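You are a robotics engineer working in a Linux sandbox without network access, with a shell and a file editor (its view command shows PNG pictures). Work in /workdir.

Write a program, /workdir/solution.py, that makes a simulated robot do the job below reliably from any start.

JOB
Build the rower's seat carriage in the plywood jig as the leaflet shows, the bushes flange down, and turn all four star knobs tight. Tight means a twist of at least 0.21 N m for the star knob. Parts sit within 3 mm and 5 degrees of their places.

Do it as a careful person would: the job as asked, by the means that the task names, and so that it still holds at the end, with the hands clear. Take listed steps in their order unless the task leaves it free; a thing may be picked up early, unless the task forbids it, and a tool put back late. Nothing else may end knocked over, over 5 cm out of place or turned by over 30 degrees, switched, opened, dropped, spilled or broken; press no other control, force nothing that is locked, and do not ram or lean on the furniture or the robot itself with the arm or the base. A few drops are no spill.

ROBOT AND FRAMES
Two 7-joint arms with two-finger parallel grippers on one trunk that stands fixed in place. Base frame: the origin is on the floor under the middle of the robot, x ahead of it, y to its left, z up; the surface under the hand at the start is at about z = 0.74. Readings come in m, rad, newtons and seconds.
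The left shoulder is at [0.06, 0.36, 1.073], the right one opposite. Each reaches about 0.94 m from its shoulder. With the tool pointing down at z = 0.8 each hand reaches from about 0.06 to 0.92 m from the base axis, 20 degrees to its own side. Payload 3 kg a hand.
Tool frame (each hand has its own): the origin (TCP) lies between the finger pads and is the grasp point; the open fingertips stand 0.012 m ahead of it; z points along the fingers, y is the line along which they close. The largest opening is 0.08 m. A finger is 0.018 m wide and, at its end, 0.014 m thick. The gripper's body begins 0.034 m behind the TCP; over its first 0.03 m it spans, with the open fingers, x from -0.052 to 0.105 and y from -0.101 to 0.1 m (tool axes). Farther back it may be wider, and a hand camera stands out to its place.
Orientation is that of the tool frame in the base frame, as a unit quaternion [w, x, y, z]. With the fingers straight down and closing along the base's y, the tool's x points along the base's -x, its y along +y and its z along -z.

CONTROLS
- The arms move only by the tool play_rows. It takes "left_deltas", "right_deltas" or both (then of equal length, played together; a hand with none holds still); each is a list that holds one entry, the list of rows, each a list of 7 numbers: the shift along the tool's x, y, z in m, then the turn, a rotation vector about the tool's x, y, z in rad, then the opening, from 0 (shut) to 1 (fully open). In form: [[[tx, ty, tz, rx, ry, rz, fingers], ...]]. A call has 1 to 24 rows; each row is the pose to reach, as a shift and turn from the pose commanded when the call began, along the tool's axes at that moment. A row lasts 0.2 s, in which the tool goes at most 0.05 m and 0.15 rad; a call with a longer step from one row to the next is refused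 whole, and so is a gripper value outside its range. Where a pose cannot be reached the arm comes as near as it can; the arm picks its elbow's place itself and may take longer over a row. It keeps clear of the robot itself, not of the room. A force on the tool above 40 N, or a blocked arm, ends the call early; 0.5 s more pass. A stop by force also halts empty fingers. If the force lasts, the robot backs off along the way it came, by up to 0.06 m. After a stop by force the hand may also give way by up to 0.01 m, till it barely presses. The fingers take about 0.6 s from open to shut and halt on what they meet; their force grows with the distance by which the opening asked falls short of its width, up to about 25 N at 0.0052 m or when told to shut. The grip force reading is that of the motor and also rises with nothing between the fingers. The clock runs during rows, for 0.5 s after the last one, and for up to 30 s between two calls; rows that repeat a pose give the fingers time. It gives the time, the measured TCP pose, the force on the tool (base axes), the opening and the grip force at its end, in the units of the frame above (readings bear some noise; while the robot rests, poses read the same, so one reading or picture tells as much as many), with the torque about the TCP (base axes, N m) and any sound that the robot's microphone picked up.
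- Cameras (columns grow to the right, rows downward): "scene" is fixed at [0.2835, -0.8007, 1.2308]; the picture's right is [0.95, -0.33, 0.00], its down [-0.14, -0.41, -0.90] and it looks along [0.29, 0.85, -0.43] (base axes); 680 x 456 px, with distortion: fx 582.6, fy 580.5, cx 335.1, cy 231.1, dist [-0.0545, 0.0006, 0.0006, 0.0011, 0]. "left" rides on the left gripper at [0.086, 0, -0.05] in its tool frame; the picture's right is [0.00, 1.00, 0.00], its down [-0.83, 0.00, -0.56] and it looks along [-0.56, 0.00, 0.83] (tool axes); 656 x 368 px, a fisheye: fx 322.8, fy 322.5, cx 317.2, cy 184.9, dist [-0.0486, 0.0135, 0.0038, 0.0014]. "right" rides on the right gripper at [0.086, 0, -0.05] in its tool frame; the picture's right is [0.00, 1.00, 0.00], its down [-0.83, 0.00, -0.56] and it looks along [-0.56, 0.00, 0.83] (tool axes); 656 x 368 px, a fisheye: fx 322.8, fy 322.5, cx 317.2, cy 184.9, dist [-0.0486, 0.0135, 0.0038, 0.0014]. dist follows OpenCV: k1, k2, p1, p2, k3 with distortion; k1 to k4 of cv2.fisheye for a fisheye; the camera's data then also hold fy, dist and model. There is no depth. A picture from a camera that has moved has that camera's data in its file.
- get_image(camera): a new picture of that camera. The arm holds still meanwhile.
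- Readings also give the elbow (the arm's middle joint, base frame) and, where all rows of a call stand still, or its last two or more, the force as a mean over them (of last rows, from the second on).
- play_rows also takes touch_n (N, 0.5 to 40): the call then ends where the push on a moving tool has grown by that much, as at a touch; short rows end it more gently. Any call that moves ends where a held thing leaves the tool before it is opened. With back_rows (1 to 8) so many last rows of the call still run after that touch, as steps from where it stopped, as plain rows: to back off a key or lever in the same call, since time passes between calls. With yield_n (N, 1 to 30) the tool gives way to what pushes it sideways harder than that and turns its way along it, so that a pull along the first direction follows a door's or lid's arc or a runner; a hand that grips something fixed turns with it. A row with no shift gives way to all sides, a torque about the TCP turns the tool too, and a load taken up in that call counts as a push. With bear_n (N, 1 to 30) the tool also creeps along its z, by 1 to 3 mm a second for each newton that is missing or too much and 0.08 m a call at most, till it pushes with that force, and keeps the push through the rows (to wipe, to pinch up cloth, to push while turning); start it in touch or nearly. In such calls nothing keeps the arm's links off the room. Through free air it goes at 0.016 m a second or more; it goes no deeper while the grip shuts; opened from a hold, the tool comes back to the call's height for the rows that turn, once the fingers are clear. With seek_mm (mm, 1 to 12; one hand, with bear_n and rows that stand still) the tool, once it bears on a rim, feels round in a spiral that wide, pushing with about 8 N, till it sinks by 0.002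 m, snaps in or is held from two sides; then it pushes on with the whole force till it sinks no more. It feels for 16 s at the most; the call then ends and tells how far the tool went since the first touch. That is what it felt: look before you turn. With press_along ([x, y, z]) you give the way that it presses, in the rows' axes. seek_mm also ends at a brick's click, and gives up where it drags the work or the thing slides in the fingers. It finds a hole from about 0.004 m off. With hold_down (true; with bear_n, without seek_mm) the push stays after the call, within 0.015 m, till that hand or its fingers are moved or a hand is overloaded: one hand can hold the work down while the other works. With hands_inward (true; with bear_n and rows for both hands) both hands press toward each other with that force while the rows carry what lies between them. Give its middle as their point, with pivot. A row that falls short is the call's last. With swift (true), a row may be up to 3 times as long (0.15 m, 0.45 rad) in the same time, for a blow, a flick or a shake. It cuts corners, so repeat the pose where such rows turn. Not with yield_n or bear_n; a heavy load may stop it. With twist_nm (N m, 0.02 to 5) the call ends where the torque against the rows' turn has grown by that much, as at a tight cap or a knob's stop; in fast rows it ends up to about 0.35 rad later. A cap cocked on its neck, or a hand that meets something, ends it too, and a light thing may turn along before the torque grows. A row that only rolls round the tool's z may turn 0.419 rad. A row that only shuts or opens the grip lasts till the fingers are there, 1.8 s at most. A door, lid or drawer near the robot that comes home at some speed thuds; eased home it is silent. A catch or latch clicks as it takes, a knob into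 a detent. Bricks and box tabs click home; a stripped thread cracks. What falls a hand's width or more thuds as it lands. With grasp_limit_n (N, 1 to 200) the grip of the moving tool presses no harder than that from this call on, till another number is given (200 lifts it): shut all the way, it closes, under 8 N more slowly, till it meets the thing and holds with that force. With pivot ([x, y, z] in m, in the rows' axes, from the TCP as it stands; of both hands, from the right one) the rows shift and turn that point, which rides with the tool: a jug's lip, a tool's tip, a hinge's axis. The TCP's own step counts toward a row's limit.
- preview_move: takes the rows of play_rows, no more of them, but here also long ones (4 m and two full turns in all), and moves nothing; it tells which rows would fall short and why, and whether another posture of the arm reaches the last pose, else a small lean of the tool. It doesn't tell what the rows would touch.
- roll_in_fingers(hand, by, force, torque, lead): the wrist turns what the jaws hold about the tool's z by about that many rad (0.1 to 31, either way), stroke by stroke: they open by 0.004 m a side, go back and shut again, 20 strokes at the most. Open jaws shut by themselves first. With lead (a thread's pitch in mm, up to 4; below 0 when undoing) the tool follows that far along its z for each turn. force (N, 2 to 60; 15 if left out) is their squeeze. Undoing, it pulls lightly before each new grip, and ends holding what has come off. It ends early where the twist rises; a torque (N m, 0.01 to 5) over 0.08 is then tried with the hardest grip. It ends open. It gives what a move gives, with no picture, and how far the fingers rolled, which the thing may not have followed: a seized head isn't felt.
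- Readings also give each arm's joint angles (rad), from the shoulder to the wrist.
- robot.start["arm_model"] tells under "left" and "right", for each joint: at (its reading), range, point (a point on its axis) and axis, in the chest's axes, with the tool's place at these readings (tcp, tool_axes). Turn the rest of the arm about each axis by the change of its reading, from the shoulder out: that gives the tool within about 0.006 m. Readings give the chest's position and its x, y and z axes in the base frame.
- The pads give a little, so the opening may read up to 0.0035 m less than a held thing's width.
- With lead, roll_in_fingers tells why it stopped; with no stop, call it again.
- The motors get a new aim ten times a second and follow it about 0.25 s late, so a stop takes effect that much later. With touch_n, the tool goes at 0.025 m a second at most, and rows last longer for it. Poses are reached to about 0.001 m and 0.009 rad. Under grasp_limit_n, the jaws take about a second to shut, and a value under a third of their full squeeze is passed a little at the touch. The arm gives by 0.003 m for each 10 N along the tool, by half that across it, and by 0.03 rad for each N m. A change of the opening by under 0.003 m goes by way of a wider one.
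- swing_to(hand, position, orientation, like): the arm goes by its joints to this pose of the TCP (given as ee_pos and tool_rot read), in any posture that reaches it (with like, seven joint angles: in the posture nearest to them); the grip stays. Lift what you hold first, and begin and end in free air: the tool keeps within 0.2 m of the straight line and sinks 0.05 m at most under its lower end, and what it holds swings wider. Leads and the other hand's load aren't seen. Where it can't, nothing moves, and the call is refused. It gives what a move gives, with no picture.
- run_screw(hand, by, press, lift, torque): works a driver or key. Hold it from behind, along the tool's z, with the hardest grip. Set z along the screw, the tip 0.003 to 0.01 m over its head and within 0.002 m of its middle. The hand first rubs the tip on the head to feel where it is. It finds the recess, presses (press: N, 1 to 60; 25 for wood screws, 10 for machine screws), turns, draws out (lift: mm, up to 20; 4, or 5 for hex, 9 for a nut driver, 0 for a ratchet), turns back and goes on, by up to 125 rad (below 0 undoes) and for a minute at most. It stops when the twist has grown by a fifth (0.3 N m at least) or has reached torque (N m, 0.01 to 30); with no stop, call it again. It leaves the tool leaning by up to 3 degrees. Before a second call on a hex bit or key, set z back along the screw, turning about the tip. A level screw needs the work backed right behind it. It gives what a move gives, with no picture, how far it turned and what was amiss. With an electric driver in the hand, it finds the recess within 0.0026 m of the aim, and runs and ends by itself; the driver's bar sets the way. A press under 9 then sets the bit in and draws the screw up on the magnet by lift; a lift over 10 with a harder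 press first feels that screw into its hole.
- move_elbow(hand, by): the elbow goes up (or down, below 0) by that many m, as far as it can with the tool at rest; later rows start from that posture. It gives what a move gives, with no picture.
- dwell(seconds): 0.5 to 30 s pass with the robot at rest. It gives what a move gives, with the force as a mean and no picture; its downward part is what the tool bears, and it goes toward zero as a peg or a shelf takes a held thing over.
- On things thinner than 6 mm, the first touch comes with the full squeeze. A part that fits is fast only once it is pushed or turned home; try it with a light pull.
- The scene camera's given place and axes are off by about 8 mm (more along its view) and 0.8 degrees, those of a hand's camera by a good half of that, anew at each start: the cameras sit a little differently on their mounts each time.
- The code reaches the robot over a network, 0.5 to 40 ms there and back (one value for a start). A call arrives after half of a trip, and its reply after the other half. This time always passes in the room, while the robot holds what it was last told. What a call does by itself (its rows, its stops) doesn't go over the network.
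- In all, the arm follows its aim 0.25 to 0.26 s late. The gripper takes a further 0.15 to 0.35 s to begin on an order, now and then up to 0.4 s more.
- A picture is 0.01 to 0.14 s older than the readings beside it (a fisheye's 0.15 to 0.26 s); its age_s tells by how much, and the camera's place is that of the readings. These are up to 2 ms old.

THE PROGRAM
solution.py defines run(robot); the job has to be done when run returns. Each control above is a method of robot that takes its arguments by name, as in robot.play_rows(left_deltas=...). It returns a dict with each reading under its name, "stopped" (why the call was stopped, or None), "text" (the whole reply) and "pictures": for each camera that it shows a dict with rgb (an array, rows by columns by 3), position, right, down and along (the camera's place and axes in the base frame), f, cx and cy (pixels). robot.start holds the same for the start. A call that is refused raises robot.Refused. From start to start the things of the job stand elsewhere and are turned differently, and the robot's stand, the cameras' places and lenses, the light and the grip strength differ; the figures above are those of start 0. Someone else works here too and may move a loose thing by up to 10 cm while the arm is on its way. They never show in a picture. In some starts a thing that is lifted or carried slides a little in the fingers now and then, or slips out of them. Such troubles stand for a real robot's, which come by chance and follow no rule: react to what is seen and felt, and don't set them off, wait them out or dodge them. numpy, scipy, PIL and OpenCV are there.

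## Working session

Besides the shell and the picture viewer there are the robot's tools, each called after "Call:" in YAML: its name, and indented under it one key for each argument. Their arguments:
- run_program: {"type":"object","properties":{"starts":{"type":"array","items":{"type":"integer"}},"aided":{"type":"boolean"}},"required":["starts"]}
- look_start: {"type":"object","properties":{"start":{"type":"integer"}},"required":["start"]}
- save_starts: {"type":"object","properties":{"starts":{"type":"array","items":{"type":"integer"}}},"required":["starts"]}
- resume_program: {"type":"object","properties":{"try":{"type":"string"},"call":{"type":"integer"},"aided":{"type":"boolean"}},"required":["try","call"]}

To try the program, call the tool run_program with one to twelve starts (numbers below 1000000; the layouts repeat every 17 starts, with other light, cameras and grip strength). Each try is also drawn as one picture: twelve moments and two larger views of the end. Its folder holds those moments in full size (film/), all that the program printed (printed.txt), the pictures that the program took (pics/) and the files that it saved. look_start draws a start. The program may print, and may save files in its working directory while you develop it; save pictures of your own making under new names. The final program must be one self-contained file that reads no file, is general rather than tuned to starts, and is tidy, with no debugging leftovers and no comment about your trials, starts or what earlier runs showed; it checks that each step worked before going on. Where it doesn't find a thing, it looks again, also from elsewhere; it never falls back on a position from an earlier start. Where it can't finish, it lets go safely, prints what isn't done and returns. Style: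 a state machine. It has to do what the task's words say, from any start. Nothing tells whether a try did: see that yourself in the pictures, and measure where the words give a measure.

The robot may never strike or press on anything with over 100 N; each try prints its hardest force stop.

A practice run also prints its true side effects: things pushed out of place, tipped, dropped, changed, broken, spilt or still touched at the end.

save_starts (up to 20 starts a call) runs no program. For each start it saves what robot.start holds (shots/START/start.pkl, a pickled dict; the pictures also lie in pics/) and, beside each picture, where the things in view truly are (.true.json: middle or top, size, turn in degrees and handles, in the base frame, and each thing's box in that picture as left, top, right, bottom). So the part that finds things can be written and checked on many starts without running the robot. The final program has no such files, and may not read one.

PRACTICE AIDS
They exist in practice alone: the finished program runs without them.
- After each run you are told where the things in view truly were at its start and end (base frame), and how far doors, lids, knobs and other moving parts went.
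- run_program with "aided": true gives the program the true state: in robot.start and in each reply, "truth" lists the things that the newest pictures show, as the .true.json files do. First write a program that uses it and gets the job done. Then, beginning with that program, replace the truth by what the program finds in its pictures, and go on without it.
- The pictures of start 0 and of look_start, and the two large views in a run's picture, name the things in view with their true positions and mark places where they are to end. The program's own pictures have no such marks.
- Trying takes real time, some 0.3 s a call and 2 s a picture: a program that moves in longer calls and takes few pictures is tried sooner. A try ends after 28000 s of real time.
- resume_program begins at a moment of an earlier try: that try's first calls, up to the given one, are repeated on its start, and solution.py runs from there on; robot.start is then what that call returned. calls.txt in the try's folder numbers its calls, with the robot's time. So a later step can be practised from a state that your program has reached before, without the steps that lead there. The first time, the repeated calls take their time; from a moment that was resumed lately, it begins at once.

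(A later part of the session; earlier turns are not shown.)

```bash
cd /workdir; cat src/m3*.py src/m4*.py
```

```text
# ---------------------------------------------------------------------------------------------
# Seeing

CAMERA_MOUNT = Pose(np.array([0.086, 0.0, -0.05]), turn(-0.5934 * Y) @ turn(QUARTER * Z))


class Camera:
    """A hand camera: how it sits on its mount, and which colour it gives the grey table."""

    def __init__(self):
        self.error = Pose(np.zeros(3))
        self.greys = []

    def grey(self, rgb):
        if len(self.greys) < 5:
            pixels = rgb[8:280:4, 60:-60:4].reshape(-1, 3)
            brightness = pixels.mean(1)
            plain = np.ptp(pixels, axis=1) < 0.25 * brightness
            plain &= brightness > 0.6 * np.median(brightness)
            self.greys.append(np.median(pixels[plain] if plain.sum() > 100 else pixels, axis=0))
        return np.median(self.greys, axis=0).astype(np.float32)


class View:
    """One picture of a hand camera, with the maps that the matching reads."""

    def __init__(self, picture, camera, tcp, opening):
        self.picture, self.camera, self.opening = picture, camera, opening
        axes = np.array([picture["right"], picture["down"], picture["along"]]).T
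        axes = Rotation.from_matrix(axes).as_matrix()
        self.tool = Pose(tcp, axes @ CAMERA_MOUNT.R.T)
        self.hand = Body(hand_shape(round(opening * 1000)), self.tool)
        self.focal = np.array([picture["f"], picture["fy"]])
        self.centre = np.array([picture["cx"], picture["cy"]])
        self.distortion = np.array(picture["dist"])
        rgb = picture["rgb"].astype(np.float32)
        self.colour = cv2.GaussianBlur(rgb / camera.grey(rgb), (0, 0), 0.7)

    @property
    def pose(self):
        return self.tool @ CAMERA_MOUNT @ self.camera.error

    def project(self, points, pose=None):
        local = (pose or self.pose).local(points)
        across = np.hypot(local[..., 0], local[..., 1]) + 1e-12
        angle = np.minimum(np.arctan2(across, local[..., 2]), 1.4)
        square, k = angle * angle, self.distortion
        bent = angle * (1 + square * (k[0] + square * (k[1] + square * (k[2] + square * k[3]))))
        return local[..., :2] * (bent / across)[..., None] * self.focal + self.centre

    def linearise(self, points):
        """Pixels of the points, and how they move with each axis of the base frame."""
        pixels = self.project(points + 1e-4 * np.vstack([np.zeros(3), np.eye(3)])[:, None])
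        return pixels[0], (pixels[1:] - pixels[0]).transpose(1, 2, 0) * 1e4

    @staticmethod
    def read(image, pixels):
        columns = np.clip(pixels[..., 0] + 0.5, 0, image.shape[1] - 1).astype(np.intp)
        rows = np.clip(pixels[..., 1] + 0.5, 0, image.shape[0] - 1).astype(np.intp)
        return image[rows, columns]

    @cached_property
    def usable(self):
        """The pixels inside the lens's circle and off the fingers."""
        mask = np.zeros(self.colour.shape[:2], np.uint8)
        cv2.circle(mask, tuple(map(int, self.centre)), int(1.0 * self.focal[0]), 1, -1)
        for finger in self.hand.shape.solids[:4]:
            pixels = self.project(self.tool.apply(finger.corners)).astype(np.int32)
            cv2.fillConvexPoly(mask, cv2.convexHull(pixels), 0)
        return cv2.erode(mask, np.ones((7, 7), np.uint8), borderValue=0) > 0

    @cached_property
    def tinted(self):
        """The view with each pixel's blueness for its colour: there steel shows, and shadows don't."""
        view = View(self.picture, self.camera, self.tool.p, self.opening)
        red, _, blue = cv2.split(cv2.GaussianBlur(self.colour, (0, 0), 0.7) + 0.02)
        view.colour, view.paints = cv2.merge([2 * np.log(blue / red)] * 3), self.paints
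        return view

    @cached_property
    def grain(self):
        """Each pixel's edge direction as a complex number of twice its angle, 1 long if sharp."""
        dx, dy = (cv2.Sobel(self.colour, -1, a, 1 - a, scale=0.125) for a in (1, 0))
        xx, yy, xy = (cv2.GaussianBlur(product.mean(2), (0, 0), 0.7)
                      for product in (dx * dx, dy * dy, dx * dy))
        floor = 0.012 ** 2 + 3 * np.median(xx + yy)
        return ((xx - yy + 2j * xy) / (xx + yy + floor) * self.usable).astype(np.complex64)

    @cached_property
    def coarse_grain(self):
        wide = cv2.GaussianBlur(self.grain.real, (0, 0), 3) + 1j * cv2.GaussianBlur(self.grain.imag, (0, 0), 3)
        return wide / np.maximum(np.abs(wide), 0.4)

    @cached_property
    def paints(self):
        """Each pixel's paints, as bits."""
        red, green, blue = np.moveaxis(self.colour + 0.03, 2, 0)
        level = (red + green + blue) / 3
        is_red = (red > 1.7 * green) & (red > 1.5 * blue)
        is_blue = (blue > 1.7 * red) & (blue > 0.25)
        black = (level < 0.66) & (red < 1.35 * blue) & (blue < 1.6 * red)
        wood = (red > 1.5 * blue) & ~is_red
        pale = (level > 0.3) & ~(is_red | is_blue)
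        near_edge = cv2.dilate((np.abs(self.grain) > 0.5).astype(np.uint8), np.ones((17, 17), np.uint8)) > 0
        grey = pale & ~wood
        return (RED * is_red + BLUE * is_blue + BLACK * black + WOOD * wood + PALE * pale + GREY * grey
                + NEAR_EDGE * near_edge + BARE * (grey & ~near_edge)).astype(np.uint8)

    def painted(self, points, paints):
        """Which points are in view, and which of those show their paint."""
        pixels = self.project(points)
        shown = self.read(self.usable, pixels)
        return shown, shown & (self.read(self.paints, pixels) & paints == paints)

    def hidden(self, points, bodies):
        """Which points lie behind one of the bodies."""
        eye = self.pose.p
        hidden = np.zeros(len(points), bool)
        rays = unit(points - eye)
        for body in bodies:
            offset = body.middle - eye
            near = np.flatnonzero(offset @ offset - (rays @ offset) ** 2 < (body.shape.radius + 0.002) ** 2)
            if len(near):
                hidden[near] |= body.shape.hides(body.pose.local(points[near]), body.pose.local(eye), 0.0005)
        return hidden

    def outline(self, body, others=()):
        """The body's edges as this view should show them, or None if too little shows."""
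        points, tangents, weights = body.shape.edges_seen(body.pose.local(self.pose.p))
        points, tangents = body.pose.apply(points), tangents @ body.pose.R.T
        pixels, slopes = self.linearise(points)
        along = np.einsum("nij,nj->ni", slopes, tangents)
        weights = weights * np.linalg.norm(along, axis=1) / np.linalg.norm(slopes, axis=(1, 2))
        shown = self.read(self.usable, pixels) & ~self.hidden(points, others)
        share = weights[shown].sum() / (weights.sum() + 1e-9)
        if share < 0.3:
            return None
        return Outline(points[shown], pixels[shown], slopes[shown], unit(along[shown, ::-1] * [1, -1]),
                       weights[shown] / weights[shown].sum(), share)

    def edge_offsets(self, outline, reach):
        """For each point of an outline, the way in pixels to the edge across it, and its strength."""
        steps = np.arange(-reach - 1, reach + 1.1, 0.5)
        pixels = (outline.pixels[:, None] + steps[:, None] * outline.normals[:, None]).astype(np.float32)
        profile = cv2.remap(self.colour, pixels[..., 0], pixels[..., 1], cv2.INTER_LINEAR)
        slope = np.sqrt(((profile[:, 2:] - profile[:, :-2]) ** 2).mean(2))
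        before, here, after = slope[:, :-2], slope[:, 1:-1], slope[:, 2:]
        strength = here ** 2 / (here ** 2 + 0.02 ** 2) * ((here >= before) & (here > after))
        best = (strength * here ** 0.3 * np.exp(-0.5 * (steps[2:-2] / (0.7 * reach)) ** 2)).argmax(1)
        before, here, after, strength = (a[np.arange(len(best)), best] for a in (before, here, after, strength))
        fraction = np.clip((before - after) / (2 * np.minimum(before - 2 * here + after, -1e-9)), -0.5, 0.5)
        return steps[2:-2][best] + 0.5 * fraction, strength


@dataclass
class Outline:
    points: np.ndarray
    pixels: np.ndarray
    slopes: np.ndarray
    normals: np.ndarray
    weights: np.ndarray
    share: float

    def agreement(self, grain, shifts):
        """How well the picture's edges follow the outline, for each shift of the body."""
        pixels = self.pixels + np.einsum("nij,sj->sni", self.slopes, shifts, optimize=True)
        expected = self.weights * (self.normals[:, 0] - 1j * self.normals[:, 1]) ** 2
        return (View.read(grain, pixels) @ expected).real


def paint_share(views, points, paints):
    """The share of the sightings of a set of points (the last axis but one) that show their paint."""
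    shown, right = np.sum([view.painted(points, paints) for view in views], axis=(0, -1))
    return right / np.maximum(shown, 1)


def match(thing, views, others=(), shifts=np.zeros((1, 3)), coarse=False):
    """A score up to 1 for the thing at each shift from its pose, by its edges and its paints."""
    total, weight = np.zeros(len(shifts)), 0.0
    points = thing.pose.apply(thing.kind.swatch)
    for view in views:
        outline = view.outline(thing, others)
        if outline is None:
            continue
        score = outline.agreement(view.coarse_grain if coarse else view.grain, shifts)
        if len(shifts) == 1:
            free = ~view.hidden(points, others)
            shown, right = view.painted(points[free] + shifts, thing.kind.paints[free])
            score = score * min(1, 0.2 + 1.2 * (right.sum() + 0.1) / (shown.sum() + 0.1))
        total += outline.share ** 2 * score
        weight += outline.share ** 2
    return total / max(weight, 0.4)


def fit(body, views, freedom, others=(), reaches=(5, 3, 2, 1.5), camera=None):
    """Moves the body, and the camera on its mount if given, till the edges meet the pictures'.

    The freedom is how far the body is expected to be off: three shifts, and three turns about
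    its middle.
    """
    stiffness = np.diag(1 / np.r_[freedom, np.repeat([0.005, 0.01], 3) if camera else np.full(6, 1e-9)] ** 2)
    moved = np.zeros(12)
    for reach in reaches:
        rows, offsets, weights = [], [], []
        for view in views:
            outline = view.outline(body, others)
            if outline is None:
                continue
            offset, strength = view.edge_offsets(outline, reach)
            pull = np.einsum("ni,nij->nj", outline.normals, outline.slopes)
            eye = view.pose
            rows.append(np.hstack([pull, np.cross(outline.points - body.middle, pull),
                                   -pull @ eye.R, -np.cross(outline.points - eye.p, pull) @ eye.R]))
            offsets.append(offset)
            weights.append(strength * outline.weights * len(offset))
        if not rows:
            return
        rows, offsets, weights = np.vstack(rows), np.concatenate(offsets), np.concatenate(weights)
        step = np.zeros(12)
        for scale in (reach, 0.5 * reach, 0.3 * reach, 0.3 * reach):
            robust = weights / (1 + ((offsets - rows @ step) / scale) ** 2) ** 2
            step = np.linalg.solve(rows.T @ (rows * robust[:, None]) + stiffness,
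                                   rows.T @ (robust * offsets) - stiffness @ moved)
        moved += step
        body.pose = body.pose.turned(step[3:6], body.middle).moved(step[:3])
        if camera:
            camera.error = camera.error @ Pose(step[6:9], turn(step[9:]))


def best_views(views, points, count):
    """For each point, the views that show it from nearest by."""
    remoteness = np.full((len(points), len(views)), np.inf)
    for i, view in enumerate(views):
        pixels = view.project(points)
        off_centre = (((pixels - view.centre) / view.focal) ** 2).sum(1)
        distance = np.linalg.norm(view.pose.p - points, axis=1) * (1 + 0.4 * off_centre)
        remoteness[:, i] = np.where(view.read(view.usable, pixels), distance, np.inf)
    return [[views[i] for i in row.argsort()[:count] if row[i] < 0.7] for row in remoteness]
# ---------------------------------------------------------------------------------------------
# What stands where

TILE = 0.03
SURE, PRESENT, LIKELY, FAINT = 0.5, 0.36, 0.3, 0.15
SLIDING, FREE = (0.004, 0.004, 1e-5, 1e-5, 1e-5, 0.1), (0.004, 0.004, 0.004, 0.15, 0.15, 0.15)


def tiles(centre, half_x, half_y):
    xs, ys = (np.arange(-half, half + TILE / 2, TILE) for half in (half_x, half_y))
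    return np.array([[centre[0] + x, centre[1] + y, TABLE_Z] for x, y in product(xs, ys)])


def look_alikes(thing):
    """The thing at its pose, and at those that are easily taken for it."""
    poses = [thing.pose]
    if thing.kind is KNOB and thing.pose.R[2, 2] < 0.999:
        poses += [thing.pose.spun(spin) for spin in (0.35, -0.35)]
    if thing.kind is BUSH:
        poses += [thing.pose @ Pose(BUSH_HEIGHT * Z, turn(HALF * Y))]
        if abs(thing.pose.R[2, 2]) < 0.9:
            poses += [pose.moved(side * np.cross(Z, pose.R[:, 2])) for pose in poses for side in (0.003, -0.003)]
    return [Thing.of(thing.kind, pose) for pose in poses]


class Scene:
    """All that has been seen on the table, and the search for what is still missing."""

    def __init__(self):
        self.things = []

    def of_kind(self, kind):
        return [thing for thing in self.things if thing.kind is kind]

    def missing(self, kind):
        return len(self.of_kind(kind)) < kind.count

    def loose(self, kind):
        return [thing for thing in self.of_kind(kind) if not thing.mounted]

    @property
    def jig(self):
        return next(iter(self.of_kind(JIG)), None)

    def others(self, thing):
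        return [other for other in self.things if other is not thing]

    def support(self, kind, spots, overhang):
        """The spots, raised to the top of the board or plate that they are over or nearly over."""
        spots = spots.copy()
        for thing in self.things:
            if thing.kind in {JIG, PEG_BOARD, PLATE_REST, COVER} - {kind} \
                    and np.linalg.norm(thing.middle - spots[0]) < 0.25:
                for solid in thing.shape.solids[:2 if thing.kind is JIG else 1]:
                    local = thing.pose.local(spots)
                    local[:, 2] = solid.z1
                    over = solid.distance(local) < overhang
                    spots[over, 2] = np.maximum(spots[over, 2], thing.pose.apply(local[over])[:, 2])
        return spots

    def footings(self, kind, spots):
        """Spots on the table at each height at which the kind may rest there."""
        if kind in FIXTURES:
            return spots
        levels = [self.support(kind, spots, overhang) for overhang in (0.001, 0.012)]
        if kind.large and self.jig.distance(spots).min() < 0.06:
            levels += [spots + height * Z for height in (0, STUD_TOP / 2, STUD_TOP)]
        return np.unique(np.vstack(levels), axis=0)

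    def guesses(self, kind, rests, area):
        """The best pose for the kind on each tile that shows its paints."""
        steps = np.linspace(-TILE / 2, TILE / 2, 6 if kind.large else 15, endpoint=False)
        pattern = np.array([[x, y, 0] for x, y in product(steps, repeat=2)])
        spacing = (0.008 if kind.large else 0.005) / kind.shape.radius
        for rest in rests:
            poses = [kind.resting(rest, yaw, np.zeros(3))
                     for yaw in np.linspace(0, rest.period, int(rest.period / spacing) + 1, endpoint=False)]
            swatches = np.array([pose.apply(kind.swatch) for pose in poses])
            for tile, views in area:
                if not rest.flat and not any(prop.distance(tile[None])[0] < kind.shape.radius + TILE for prop in self.things):
                    continue
                spots = self.footings(kind, tile + pattern)
                spots = spots[paint_share(views, spots[:, None] + swatches[0, :1], kind.paints[:1]) >= 0.5]
                for other in self.things:
                    if len(spots) and np.linalg.norm(other.middle - tile) < other.shape.radius + TILE:
                        spots = spots[other.distance(spots + swatches[0, 0] + 0.003 * Z) > 0.002]
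                if not len(spots):
                    continue
                found = []
                for pose, share in zip(poses, paint_share(views, spots[:, None] + swatches[:, None], kind.paints)):
                    guess, shifts = Thing.of(kind, pose.moved(tile)), spots[share >= 0.75] - tile
                    if len(shifts):
                        shifts = shifts[match(guess, views[:2], (), shifts, kind.large) > FAINT]
                    if len(shifts):
                        scores = match(guess, views, (), shifts, kind.large)
                        found.append(Thing(kind.shape, guess.pose.moved(shifts[scores.argmax()]), kind, scores.max()))
                if found:
                    yield max(found, key=lambda guess: guess.score)

    def laid_flat(self, thing):
        """A copy of the thing that lies flat on its support, or None if it is far from doing so."""
        kind, up = thing.kind, thing.pose.R[2]
        ups = [symmetry.R @ turn(rest.tip)[2] for rest in kind.rests if rest.flat for symmetry in kind.symmetries]
        nearest = max(ups, key=up.dot)
        flat = Thing.of(kind, thing.pose.turned(thing.pose.R @ swing(nearest, up), thing.middle))
        spots = np.array([thing.middle, thing.anchor]) * (1, 1, 0) + TABLE_Z * Z
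        rise = min(self.footings(kind, spots)[:, 2] - flat.bottom, key=abs)
        flat.pose = flat.pose.moved(rise * Z)
        return flat if angle_between(nearest, up) < 0.3 and abs(rise) < 0.009 else None

    def measure(self, thing, views, reaches=(5, 3, 2, 1.5)):
        """Fits the thing to the views and scores it; it counts as lying flat unless it plainly doesn't."""
        kind, others = thing.kind, self.others(thing)
        views = best_views(views, thing.anchor[None], 6)[0]
        tinted = [view.tinted for view in views if kind is BUSH and abs(thing.pose.R[2, 2]) < 0.9]

        def fitted(guess, freedom):
            fit(guess, tinted or views, freedom, others, reaches)
            guess.score = match(guess, views + tinted, others)[0]
            return guess

        fitted(thing, SLIDING)
        if kind in PARTS:
            best = max([thing, *(fitted(guess, FREE) for guess in look_alikes(thing))], key=lambda guess: guess.score)
            flats = [fitted(flat, SLIDING) for flat in map(self.laid_flat, [best, *look_alikes(thing)]) if flat]
            best = max([best, *flats], key=lambda guess: guess.score + 0.07 * (guess in flats))
            thing.pose, thing.score = best.pose, best.score

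    def add(self, thing, known=False):
        """Takes the thing in if one of its kind is missing and its room is free; a known one may be on a stud."""
        rivals = [other for other in self.things if not (known and other.mounted)]
        if self.missing(thing.kind) and all(thing.gap(other) > -0.003 for other in rivals):
            self.things.append(thing)

    def search(self, kind, rests, area, views, least):
        chosen = []
        for guess in sorted(self.guesses(kind, rests, area), key=lambda guess: -guess.score):
            alike = any(np.linalg.norm(guess.middle - other.middle) < 0.008
                        and guess.pose.R[:, 2] @ other.pose.R[:, 2] > 0.95 for other in chosen)
            if not alike and len(chosen) < 4 + 2 * kind.count:
                chosen.append(guess)
        for guess in chosen:
            self.measure(guess, views, (12, 8, 5, 3, 2, 1.5) if kind.large else (4, 3, 2, 1.5))
        for guess in sorted(chosen, key=lambda guess: -guess.score):
            if guess.score > least:
                self.add(guess)

    def find(self, views, spots, doubtful):
        """Searches the tiles for all that is missing, first for what plainly stands upright."""
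        area = [(tile, seen) for tile, seen in zip(spots, best_views(views, spots + 0.02 * Z, 4)) if seen]
        for kind in filter(self.missing, FIXTURES + PARTS):
            self.search(kind, kind.rests[:1], area, views, SURE)
        for thing in doubtful:
            if thing.score > LIKELY:
                self.add(thing, known=True)
        for kind in filter(self.missing, PARTS):
            self.search(kind, kind.rests, area, views, LIKELY)
        for thing in doubtful:
            if FAINT < thing.score <= LIKELY:
                self.add(thing, known=True)

    def update(self, views, centre, half_x, half_y):
        """Measures the loose things in an area anew, and searches it for those that are gone."""
        doubtful = []
        for thing in list(self.things):
            inside = np.all(np.abs(thing.middle - centre)[:2] < (half_x + 0.03, half_y + 0.03))
            if inside and not thing.mounted and self.shown(thing, views):
                self.measure(thing, views)
                if thing.score < SURE:
                    self.things.remove(thing)
                    doubtful.append(thing)
        self.find(views, tiles(centre, half_x, half_y), doubtful)

    def shown(self, thing, views):
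        outlines = [view.outline(thing, self.others(thing)) for view in best_views(views, thing.anchor[None], 6)[0]]
        return sum(outline.share ** 2 for outline in outlines if outline) > 0.6

    def follow_jig(self, views):
        """Moves the jig and all that is mounted in it, if the views show that it was pushed."""
        jig, others = self.jig, self.others(self.jig)
        views, seen = best_views(views, jig.anchor[None], 6)[0], Thing.of(JIG, jig.pose)
        fit(seen, views, [0.01, 0.01, 1e-5, 1e-5, 1e-5, 0.05], others, (14, 10, 6, 4, 3, 2, 1.5))
        TRACE('follow jig', (seen.pose.p - jig.pose.p) * 1000, jig.strays(seen.pose) * 1000, match(seen, views, others), match(jig, views, others))
        if jig.strays(seen.pose) > 0.0015 and match(seen, views, others) > match(jig, views, others):
            change = seen.pose @ jig.pose.inverse()
            for thing in self.things:
                if thing.mounted:
                    thing.pose = change @ thing.pose

    def at_slot(self, slot, views):
        """What best fits the views as a part on the slot's stud or dowels, at any height."""
        place = self.jig.pose @ Pose(slot.place)
        others = [thing for thing in self.things if not self.is_at(thing, slot)]
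        shifts = np.outer(np.arange(-0.002, slot.entry, 0.001), Z)
        parts = []
        for yaw in np.arange(0, FULL / 6, 0.15) if slot.kind is KNOB else (0,):
            part = Thing.of(slot.kind, place.spun(yaw))
            part.pose = part.pose.moved(shifts[match(part, views, others, shifts).argmax()])
            fit(part, views, [0.0003, 0.0003, 0.002, 1e-5, 1e-5, 0.1], others)
            part.score = match(part, views, others)[0]
            parts.append(part)
        return max(parts, key=lambda part: part.score)

    def is_at(self, thing, slot):
        return thing.kind is slot.kind and np.linalg.norm((self.jig.pose.local(thing.pose.p) - slot.place)[:2]) < 0.005

    def is_home(self, part, slot):
        return -0.006 < self.jig.pose.local(part.pose.p)[2] - slot.place[2] < 0.003

    def enter(self, slot, part):
        """Notes what was seen at a slot. A part that isn't down stays loose, unless it is a knob on its thread."""
        self.things = [thing for thing in self.things if not self.is_at(thing, slot)]
        present = part.score > PRESENT
        home = present and self.is_home(part, slot)
        part.mounted = home or (present and slot.kind is KNOB)
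        slot.part, slot.tight = part if part.mounted else None, slot.tight and home
        if present:
            self.things.append(part)
```

```bash
cd /workdir; cat src/m5*.py src/m6*.py
```

```text
# ---------------------------------------------------------------------------------------------
# Arms

class Kinematics:
    """One arm's chain of joints, to tell beforehand what it can reach and where its links go."""

    STRETCHED = 0.60
    MARGIN = 0.08

    def __init__(self, model, chest, side):
        self.side = side
        self.zero = np.array(model["at"])
        self.axes = unit(np.array(model["axis"])) @ chest.R.T
        self.points = chest.apply(np.array(model["point"]))
        self.tool = chest @ Pose(np.array(model["tcp"]), np.array(model["tool_axes"]).T)
        self.low, self.high = np.array(model["range"]).T + [[self.MARGIN], [-self.MARGIN]]
        self.low[3] = self.STRETCHED

    def forward(self, angles):
        """The tool's pose, and a point on each joint's axis with that axis."""
        R, p = np.eye(3), np.zeros(3)
        points, axes = np.empty((7, 3)), np.empty((7, 3))
        for i, change in enumerate(angles - self.zero):
            points[i], axes[i] = R @ self.points[i] + p, R @ self.axes[i]
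            R = R @ turn(self.axes[i] * change)
            p = points[i] - R @ self.points[i]
        return Pose(p, R) @ self.tool, points, axes

    def bearing(self, point):
        return np.arctan2(point[1] - self.points[0, 1], point[0] - self.points[0, 0])

    def yaw_and_lean(self, pose):
        """A tool orientation as a yaw, on the wrist's own branch, and a lean from straight down."""
        lean = swing(-Z, pose.R[:, 2])
        level = turn(-lean) @ pose.R @ DOWN
        middle = self.bearing(pose.p) + self.side * (self.low[6] + self.high[6]) / 2
        return wrap(np.arctan2(level[1, 0], level[0, 0]), middle), lean

    def within_length(self, pose):
        return np.linalg.norm(pose.backed(0.207).p - self.points[0]) < 0.81

    def solve(self, pose, angles=None):
        """Joint angles for the pose, from given ones or from the elbow-up posture, or None."""
        if not self.within_length(pose):
            return None
        if angles is None:
            bearing = self.bearing(pose.p)
            wrist = self.side * (self.yaw_and_lean(pose)[0] - bearing)
            angles = np.array([-self.side * bearing, 0.3, 0, 1.8, 0, 1.1, wrist])
        else:
            angles = np.clip(angles, self.low, self.high)
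        for _ in range(25):
            tool, points, axes = self.forward(angles)
            error = np.r_[pose.p - tool.p, 0.3 * cv2.Rodrigues(pose.R @ tool.R.T)[0].ravel()]
            if np.linalg.norm(error) < 0.0005:
                return angles if np.all((self.low < angles) & (angles < self.high)) else None
            jacobian = np.vstack([np.cross(axes, tool.p - points).T, 0.3 * axes.T])
            step = jacobian.T @ np.linalg.solve(jacobian @ jacobian.T + 2e-4 * np.eye(6), error)
            angles = angles + step * min(1, 0.5 / np.abs(step).max())
        return None

    def links(self, angles):
        """Centres and radii of balls that hold the elbow, the forearm and the wrist."""
        tool, points, _ = self.forward(angles)
        forearm = np.linspace(points[3], points[5], 6)
        wrist = [(points[5] + points[6]) / 2, tool.backed(0.16).p, tool.backed(0.22).p]
        return np.vstack([forearm, wrist]), np.array([0.1] + [0.085] * 4 + [0.075, 0.06, 0.055, 0.06])

    def swivel(self, angles):
        """How far the elbow is turned out of the upright plane through shoulder and wrist."""
        points = self.forward(angles)[1]
        along, elbow = unit(points[5] - points[0]), points[3] - points[0]
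        across = unit(np.cross(Z, along))
        return np.arctan2(elbow @ across, elbow @ np.cross(along, across))

    def line(self, start, goal, step=0.04):
        """Evenly spaced poses from the start (left out) to the goal."""
        (yaw0, lean0), (yaw1, lean1) = self.yaw_and_lean(start), self.yaw_and_lean(goal)
        count = int(max(np.linalg.norm(goal.p - start.p) / step,
                        (abs(yaw1 - yaw0) + np.linalg.norm(lean1 - lean0)) / 0.14)) + 1
        return [Pose(start.p + share * (goal.p - start.p),
                     turn(lean0 + share * (lean1 - lean0)) @ tool_down(yaw0 + share * (yaw1 - yaw0)))
                for share in np.arange(1, count + 1) / count]


class Arm:
    """One arm with its gripper and camera. Its load is the held part, posed in the tool's frame."""

    def __init__(self, robot, hand):
        self.robot, self.hand, self.reply = robot, hand, robot.start
        chest = Pose(np.array(self.reply["chest position"]), np.array(self.reply["chest axes"]).T)
        self.kinematics = Kinematics(self.reply["arm_model"][hand], chest, SIDE[hand])
        self.park = Pose(np.array([0.36, 0.36 * SIDE[hand], 1.05]), DOWN)
        self.ready = Pose(np.array([0.6, 0.33 * SIDE[hand], 0.98]), DOWN)
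        self.camera = Camera()
        self.aim = self.pose
        self.asked = WIDEST
        self.load, self.load_width = None, 0.0

    @property
    def pose(self):
        w, *xyz = self.reply[f"{self.hand}_tool_rot"]
        return Pose(np.array(self.reply[f"{self.hand}_ee_pos"]), Rotation.from_quat([*xyz, w]).as_matrix())

    @property
    def angles(self):
        return np.array(self.reply[f"{self.hand}_joint angles"])

    @property
    def opening(self):
        return self.reply[f"{self.hand}_opening"]

    @property
    def holds_load(self):
        return self.load is not None and abs(self.opening - self.load_width) < 0.0045

    def distance_to(self, pose):
        return np.linalg.norm(self.pose.p - pose.p)

    def strain(self, pose):
        """A measure of how far a tool pose is turned from the one that suits this arm best."""
        return -np.trace(pose.R.T @ tool_down(-0.6 * SIDE[self.hand]))

    def call(self, control, **arguments):
        """Runs a control, and returns why it stopped if it did."""
        try:
            self.reply = getattr(self.robot, control)(**arguments)
        except self.robot.Refused as refusal:
            raise Trouble(f"the robot refused {control}: {refusal}") from refusal
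        return self.reply["stopped"] or ("out of reach" if "out of reach" in self.reply["text"] else None)

    def check_load(self):
        if self.load and not self.holds_load:
            raise Trouble(f"the {self.load.kind.name} left the fingers")

    def play(self, poses, **options):
        """Goes through the poses, and returns why it stopped short if it did."""
        for start in range(0, len(poses), 24):
            goals = poses[start:start + 24]
            steps = [self.aim.inverse() @ goal for goal in goals]
            rows = [np.r_[step.p, turn_vector(step.R), self.asked / WIDEST].tolist() for step in steps]
            stop = self.call("play_rows", **{f"{self.hand}_deltas": [rows]}, **options)
            if not stop and self.distance_to(goals[-1]) > 0.004: TRACE('off', (self.pose.p - goals[-1].p) * 1000, options)
            if stop:
                self.aim = Pose(self.pose.p, goals[-1].R) if "row's line" in stop else self.pose
            else:
                self.aim = goals[-1] if self.distance_to(goals[-1]) < 0.008 else self.pose
            self.aim = self.aim.squared()
            self.check_load()
            if stop:
                return stop
        return None

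    def move(self, *goals, step=0.04):
        """Goes in straight lines through free air."""
        poses = [pose for start, goal in zip((self.aim, *goals), goals)
                 for pose in self.kinematics.line(start, goal, step)]
        stop = self.play(poses)
        if stop:
            raise Trouble(f"the {self.hand} arm stopped on its way: {stop}")

    def swing_to(self, goal):
        """Goes by the joints to a pose in free air, into the elbow-up posture."""
        *xyz, w = Rotation.from_matrix(goal.R).as_quat().tolist()
        stop = self.call("swing_to", hand=self.hand, position=goal.p.tolist(), orientation=[w, *xyz],
                         like=self.kinematics.solve(goal).tolist())
        TRACE('swung', stop, (self.pose.p - goal.p) * 1000, turn_vector(self.pose.R @ goal.R.T), self.angles, self.kinematics.solve(goal))
        self.aim = self.pose if stop else goal
        self.check_load()
        if stop:
            raise Trouble(f"the {self.hand} arm stopped in its swing: {stop}")

    def feel(self, goal, force=4.0, creep=0.0):
        """Goes slowly towards the goal, creeping at the end, until the tool touches something; tells whether it did."""
        bend = goal.moved(creep * unit(self.aim.p - goal.p))
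        poses = self.kinematics.line(self.aim, bend, 0.004) + self.kinematics.line(bend, goal, 0.0015)
        return "force" in (self.play(poses, touch_n=force) or "")

    def seek(self):
        """Bears down on the load and feels round until it sinks in."""
        self.play([self.aim] * 4, bear_n=6, seek_mm=4, press_along=(-self.aim.R[2]).tolist())
        self.aim = self.pose

    def roll(self, torque):
        """Screws on what lies between the fingers for a while; tells whether the twist has risen."""
        self.load = None
        self.call("roll_in_fingers", hand=self.hand, by=31, force=15, torque=torque, lead=THREAD_PITCH * 1000)
        self.aim, self.asked = self.pose, self.opening
        return "twist" in self.reply["text"]

    def twist(self, torque):
        """Turns the grip a little to the right; tells whether it met that torque."""
        turns = [self.aim.spun(0.02 * i) for i in range(1, 16)]
        return "torque" in (self.play(turns, twist_nm=torque) or "")

    def raise_elbow(self, swivel=0.2):
        """Brings the elbow back up if it has wandered sideways, where the room's wall is."""
        if abs(self.kinematics.swivel(self.angles)) > swivel:
            TRACE('elbow', self.kinematics.swivel(self.angles), self.angles, self.pose.p, self.reply['clock'])
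            self.call("move_elbow", hand=self.hand, by=0.1)
            TRACE('  now', self.kinematics.swivel(self.angles), self.angles, self.pose.p, self.reply['clock'])

    def rest(self):
        self.call("dwell", seconds=0.5)

    def settle(self, goal, tolerance=0.0005):
        """Takes out the error with which the joints came to rest near the goal."""
        for _ in range(3):
            self.rest()
            error = self.pose.inverse() @ goal
            askew = np.linalg.norm(turn_vector(error.R)) > 0.006
            if np.linalg.norm(error.p) < tolerance and not askew:
                break
            self.aim = goal @ Pose(-0.8 * error.p, turn(-0.8 * askew * turn_vector(error.R)))
            self.move(goal)

    def open_to(self, width):
        self.load, self.asked = None, min(width, WIDEST)
        self.play([self.aim])

    def shut(self):
        self.asked = 0.0
        self.play([self.aim])

    def look(self):
        self.rest()
        picture = self.robot.get_image(camera=self.hand)["pictures"][self.hand]
        return View(picture, self.camera, self.pose.p, self.opening)
# ---------------------------------------------------------------------------------------------
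# Planning

ROOMY, TIGHT = (0.012, 0.005, 0.002), (0.0, -0.002)
Purpose = Enum("Purpose", "MOUNT STAND SHIFT")
FINISHED_CARRIAGE = Shape(Solid(PLATE_OUTLINE, 0, 0.078, spacing=0.008),
                          *[Solid(circle(0.016, *at, corners=12), 0.078, 0.1, spacing=0.008) for at in STUDS])


def box(x0, x1, y0, y1, z0, z1):
    return Solid(rectangle(x0, x1, *sorted((y0, y1))), z0, z1, spacing=1.0)


WALLS = Shape(box(0.43, 0.6, -0.8, 0.8, -0.1, 1), box(-1.2, 0.6, 0.625, 0.8, -0.1, 1),
              box(-0.6, 0.6, -0.63, -0.9, -0.1, 0.05))
OTHER_ARM = {hand: Shape(box(-0.1, 0.46, -0.27 * side, -0.5 * side, 1.03, 1.5)) for hand, side in SIDE.items()}


@dataclass
class Grip:
    """Where the fingers shut on a thing, how it then sits in the tool's frame, and its width there.

    A grip serves to mount the thing, to stand it up anew, or merely to shift it into the open.
    """
    purpose: Purpose
    tool: Pose
    load: Thing
    width: float
    back: float

    @property
    def slack(self):
        return 0.013 if self.purpose is Purpose.SHIFT else 0.004

    @property
    def awkwardness(self):
        return self.tool.R[2, 2] + 0.003 * self.tool.R[0, 0] + 20 * self.back

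    @property
    def fashion(self):
        """The same for all grips that hold the thing alike."""
        return (*self.load.pose.R.round(1).ravel(), *self.load.pose.p.round(2))


@dataclass
class Pick:
    """A grip that an arm can make, with the margin that the hand then keeps from other things."""
    arm: Arm
    thing: Thing
    grip: Grip
    margin: float

    @property
    def opening(self):
        return self.grip.width + 0.008 + self.margin


def first(options):
    return next(filter(None, options), None)


def hand_at(pose, opening):
    return Body(hand_shape(round(min(opening, WIDEST) * 1000)), pose)


def carried(load, tool):
    return Thing.of(load.kind, tool @ load.pose)


def clear(body, obstacles, margin):
    return all(body.gap(obstacle, margin) >= margin for obstacle in obstacles)


def holds_on(thing, purpose):
    """The holds with fairly level jaws, each with the one of the thing's like poses that it refers to."""
    kind, pose = thing.kind, thing.pose
    if purpose is Purpose.SHIFT:
        tools = [pose.inverse() @ Pose(thing.middle, tool_down(FULL * i / 24)) for i in range(24)]
        return [(pose, Hold(tool, kind.holds[0].width + 0.004, False)) for tool in tools]
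    if kind in ROUND:
        pose = pose.spun(np.arctan2(pose.R[2, 1], pose.R[2, 0]))
    return [(pose @ symmetry, hold) for symmetry, hold in product(kind.symmetries, kind.holds)
            if (hold.mounts or purpose is Purpose.STAND)
            and abs((pose @ symmetry @ hold.tool).R[2, 1]) < (0.7 if kind.large else 0.25)]


def grips_on(thing, purpose):
    """The grips that don't meet the thing's support, the least awkward first."""
    floor, grips = max(thing.bottom, TABLE_Z) + 0.002, []
    pitches, backs, most = np.radians(np.arange(-120, 121, 7.5)), (0, 0.004, 0.007), 0.0105
    if purpose is Purpose.MOUNT:
        pitches, backs, most = (0,), (0,), 0.003
    for frame, hold in holds_on(thing, purpose):
        for pitch in pitches:
            deep = frame @ hold.tool @ Pose(np.zeros(3), turn(pitch * Y))
            if deep.R[2, 2] < -0.2:
                least = max(0, floor - hand_at(deep, hold.width).bottom) / -deep.R[2, 2]
                for back in {max(least, back) for back in backs}:
                    if back < most:
                        tool = deep.backed(back)
                        load = Thing.of(thing.kind, tool.inverse() @ frame)
                        grips.append(Grip(purpose, tool, load, hold.width, back))
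    return sorted(grips, key=lambda grip: grip.awkwardness)


def standing(load, width, up):
    """The load's pose when it stands on the origin with a direction up, or None if the hand is in the way."""
    level = Thing.of(load.kind, Pose(np.zeros(3), turn(swing(up, Z))))
    pose = level.pose.moved(-level.middle * (1, 1, 0) - level.bottom * Z)
    return pose if hand_at(pose @ load.pose.inverse(), width + 0.014).bottom > 0.0015 else None


def ways_to_stand(thing, purpose):
    """Directions to point up, the best first, each with whether the next step must be assured."""
    if purpose is Purpose.SHIFT:
        return [(thing.pose.R[2], False)]
    stands = thing.kind.stands
    return [(up, assured) for ups in (stands[:1], stands[1:]) for assured in (True, False) for up in ups]


def one_of_each_fashion(picks):
    seen = set()
    for pick in picks:
        if (pick.arm, pick.grip.fashion) not in seen:
            seen.add((pick.arm, pick.grip.fashion))
            yield pick


class Planner:
    """Finds grips, places and routes that the arms can reach without touching anything."""

    def __init__(self, scene, arms):
        self.scene, self.arms = scene, arms
        self.failures = []

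    def obstacles(self, arm, without=None):
        room = [Body(WALLS, self.scene.jig.pose)] if self.scene.jig else []
        return self.scene.others(without) + room + [Body(OTHER_ARM[arm.hand], Pose(np.zeros(3)))]

    def elbow_room(self, arm, angles):
        """How far the arm's links keep from the table and from all that is tall."""
        centres, radii = arm.kinematics.links(angles)
        gaps = [body.distance(centres) for body in self.obstacles(arm) if body.shape.radius > 0.1]
        return (np.min([centres[:, 2] - TABLE_Z - 0.005, *gaps], axis=0) - radii).min()

    def passes(self, arm, poses, angles=None):
        """Whether the arm can go through the poses with room for its links, or no less than it has."""
        least = 0.005 if angles is None else min(0.005, self.elbow_room(arm, angles) - 0.002)
        for pose in poses:
            angles = arm.kinematics.solve(pose, angles)
            if angles is None or self.elbow_room(arm, angles) < least:
                return False
        return True

    def free(self, arm, poses, margin, floor):
        """Whether the hand and its load keep a margin from all things, and a height over the table."""
        obstacles, opening = self.obstacles(arm), arm.opening if arm.load else WIDEST
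        bodies = (body for pose in poses
                  for body in [hand_at(pose, opening)] + ([carried(arm.load, pose)] if arm.load else []))
        return all(body.bottom > TABLE_Z + floor and clear(body, obstacles, margin) for body in bodies)

    def swings(self, arm, goal):
        """Whether the arm has room to go by its joints to the goal."""
        postures = np.linspace(arm.angles, arm.kinematics.solve(goal), 30)
        room = [self.elbow_room(arm, angles) for angles in postures]
        return min(room) > min(0.005, room[0] - 0.002) \
            and self.free(arm, [arm.kinematics.forward(angles)[0] for angles in postures], 0.015, 0.05)

    def reaches(self, arm, poses):
        """Whether the arm passes the poses, and has not failed above or at one of them just before."""
        failed = any(other is arm and np.linalg.norm((pose.p - goal.p)[:2]) < 0.015 and np.trace(pose.R.T @ goal.R) > 2.9
                     for other, goal in self.failures for pose in poses)
        return not failed and self.passes(arm, poses)

    def route(self, arm, goal):
        """Waypoints that rise, cross at the lowest safe height and come down at the goal, or None."""
        start = arm.aim
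        straightened = [tool_down(arm.kinematics.yaw_and_lean(pose)[0]) for pose in (start, goal)]

        def safe(a, b, margin, floor):
            return self.free(arm, arm.kinematics.line(a, b, 0.015), margin, floor)

        for (margin, floor), by_way_of, rise in product(((0.014, 0.058), (0.003, 0.003)), (None, (0.55, 0.2), (0.48, 0.3)),
                                                        (0, 0.09, 0.12, 0.15, 0.18, 0.22, 0.27)):
            stops = [pose.moved(max(0, TABLE_Z + rise - pose.p[2]) * Z) for pose in (start, goal)]
            if by_way_of:
                via = np.array([by_way_of[0], by_way_of[1] * SIDE[arm.hand], TABLE_Z + max(rise, 0.18)])
                stops[1:1] = [Pose(via, R) for R in (start.R, *straightened, goal.R)]
            legs = list(zip([start, *stops], [*stops, goal]))
            moves = [(a, b) for a, b in legs if np.linalg.norm(a.p - b.p) + np.abs(a.R - b.R).max() > 1e-5]
            if all(safe(a, b, margin, floor) for a, b in legs[1:-1]) and safe(*legs[-1], margin / 3, 0.001) \
                    and self.passes(arm, [pose for move in moves for pose in arm.kinematics.line(*move)], arm.angles):
                return [b for a, b in moves]
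        return None

    def vantages(self, arm, point, yaw, distance=0.23):
        """Tool poses from which the arm's camera has the point before it, the nearest to a yaw first."""
        for away, pitch in product((0, 0.6, -0.6, 1.3, -1.3, 2.2, -2.2), (0.25, 0, -0.3, 0.6)):
            R = tool_down(yaw + away, pitch)
            pose = Pose(point - R @ CAMERA_MOUNT.apply(distance * Z), R)
            if self.reaches(arm, [pose]) and clear(hand_at(pose, WIDEST), self.obstacles(arm), 0.02):
                yield pose

    def picks(self, thing, grips, margins=ROOMY, arms=None, extra=()):
        """The picks that the arms can make of some grips, the roomiest first."""
        arms = arms or sorted(self.arms, key=lambda arm: np.linalg.norm(arm.park.p - thing.middle))
        for margin, arm in product(margins, arms):
            obstacles = [*self.obstacles(arm, thing), *extra]
            for grip in grips:
                pick, tool = Pick(arm, thing, grip, margin), grip.tool
                hands = (hand_at(tool.backed(back), pick.opening) for back in (0, 0.025, 0.05))
                if arm.kinematics.within_length(tool) and all(clear(hand, obstacles, margin) for hand in hands) \
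                        and clear(hand_at(tool, pick.opening), [thing], 0.002) \
                        and self.reaches(arm, [tool, tool.backed(0.06), tool.moved(0.06 * Z)]):
                    yield pick

    def again(self, pick):
        """The same pick on the thing as it is now known, or None if it has become much tighter."""
        def change(grip):
            step = grip.tool.inverse() @ pick.grip.tool
            return np.linalg.norm(step.p) + 0.1 * np.linalg.norm(turn_vector(step.R))

        margins = (*ROOMY, *TIGHT, -0.003)
        margins = margins[:margins.index(pick.margin) + 2]
        grips = [grip for grip in sorted(grips_on(pick.thing, pick.grip.purpose), key=change)[:3] if change(grip) < 0.03]
        return first(first(self.picks(pick.thing, [grip], margins, [pick.arm])) for grip in grips)

    def mounting(self, arm, load, width, slots, favourite=None, without=None):
        """A slot and the tool's pose with the load seated in it, or None."""
        slots = sorted(slots, key=lambda slot: (slot is not favourite, -SIDE[arm.hand] * slot.place[1] - slot.place[0]))
        obstacles = self.obstacles(arm, without)
        strays = [thing for thing in self.scene.others(without) if thing.kind in PARTS and not thing.mounted]
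        for margin, slot in product(ROOMY[1:], slots):
            place = self.scene.jig.pose @ Pose(slot.place)
            seats = [place @ symmetry @ load.pose.inverse() for symmetry in load.kind.symmetries]
            for seat in sorted(seats, key=arm.strain) if clear(Thing.of(load.kind, place), strays, 0.001) else ():
                if seat.R[2, 2] < -0.97 and self.reaches(arm, [seat, seat.moved(0.09 * Z)]) \
                        and clear(hand_at(seat, width + 0.01), obstacles, margin):
                    return slot, seat
        return None

    def direct(self, thing, slots, margins=ROOMY, extra=()):
        """A pick after which the same grip can mount the thing, or None."""
        picks = one_of_each_fashion(self.picks(thing, grips_on(thing, Purpose.MOUNT), margins, extra=extra))
        return first(pick for pick in islice(picks, 30)
                     if self.mounting(pick.arm, pick.grip.load, pick.grip.width, slots, without=thing))

    def free_spots(self, near, without):
        """Spots on the bare table before the robot, away from all else, the handiest first."""
        spots = np.array([[x, y, TABLE_Z] for x, y in product(np.arange(0.42, 0.76, 0.04), np.arange(-0.4, 0.41, 0.04))])
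        room = np.min([thing.distance(spots + 0.01 * Z) for thing in self.scene.others(without)], axis=0)
        spots, room = spots[room > 0.045], room[room > 0.045]
        cost = (np.linalg.norm(spots[:, :2] - (0.52, 0), axis=1) + 0.4 * np.linalg.norm(spots - near, axis=1)
                - 4 * np.minimum(room, 0.12))
        chosen = []
        for spot in spots[cost.argsort()]:
            if all(np.linalg.norm(spot - other) > 0.06 for other in [near * (1, 1, 0) + TABLE_Z * Z, *chosen]):
                chosen.append(spot)
        return chosen[:16]

    def handy(self, thing, slots):
        """Whether the thing can be mounted from where it is or, if it lies, be set upright."""
        if thing.pose.R[2, 2] > 0.99:
            carriage = [Body(FINISHED_CARRIAGE, self.scene.jig.pose)] if thing.kind is KNOB else []
            return self.direct(thing, slots, extra=carriage) is not None
        grips = [grip for grip in grips_on(thing, Purpose.STAND) if standing(grip.load, grip.width, Z)]
        return any(self.picks(thing, grips))

    def put_downs(self, arm, load, width, up, spots, slots=None, without=None):
        """Tool poses that stand the load on a spot. With slots, it must then be handy for them."""
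        stand = standing(load, width, up)
        obstacles = self.obstacles(arm, without)
        for spot in spots if stand else ():
            tools = [Pose(spot, turn(yaw * Z)) @ stand @ load.pose.inverse() for yaw in np.arange(16) * FULL / 16]
            tools = (tool for tool in sorted(tools, key=arm.strain)
                     if clear(carried(load, tool), obstacles, 0.02)
                     and all(clear(hand_at(tool.backed(back), width + 0.014), obstacles, 0.012) for back in (0, 0.05))
                     and self.reaches(arm, [tool, tool.backed(0.05), tool.moved(0.1 * Z)]))
            for tool in islice(tools, 1 if load.kind in ROUND and up is Z else 3):
                if slots is None or self.handy(carried(load, tool), slots):
                    yield tool

    def detour(self, thing, slots, margins, purpose=Purpose.STAND):
        """A pick after which the thing can be put down in a better way or place, or None."""
        spots, grips = self.free_spots(thing.middle, thing), grips_on(thing, purpose)
        for up, assured in ways_to_stand(thing, purpose):
            picks = self.picks(thing, [grip for grip in grips if standing(grip.load, grip.width, up)], margins)
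            for pick in islice(one_of_each_fashion(picks), 8):
                if any(self.put_downs(pick.arm, pick.grip.load, pick.grip.width, up, spots, slots if assured else None, thing)):
                    return pick
        return None
```

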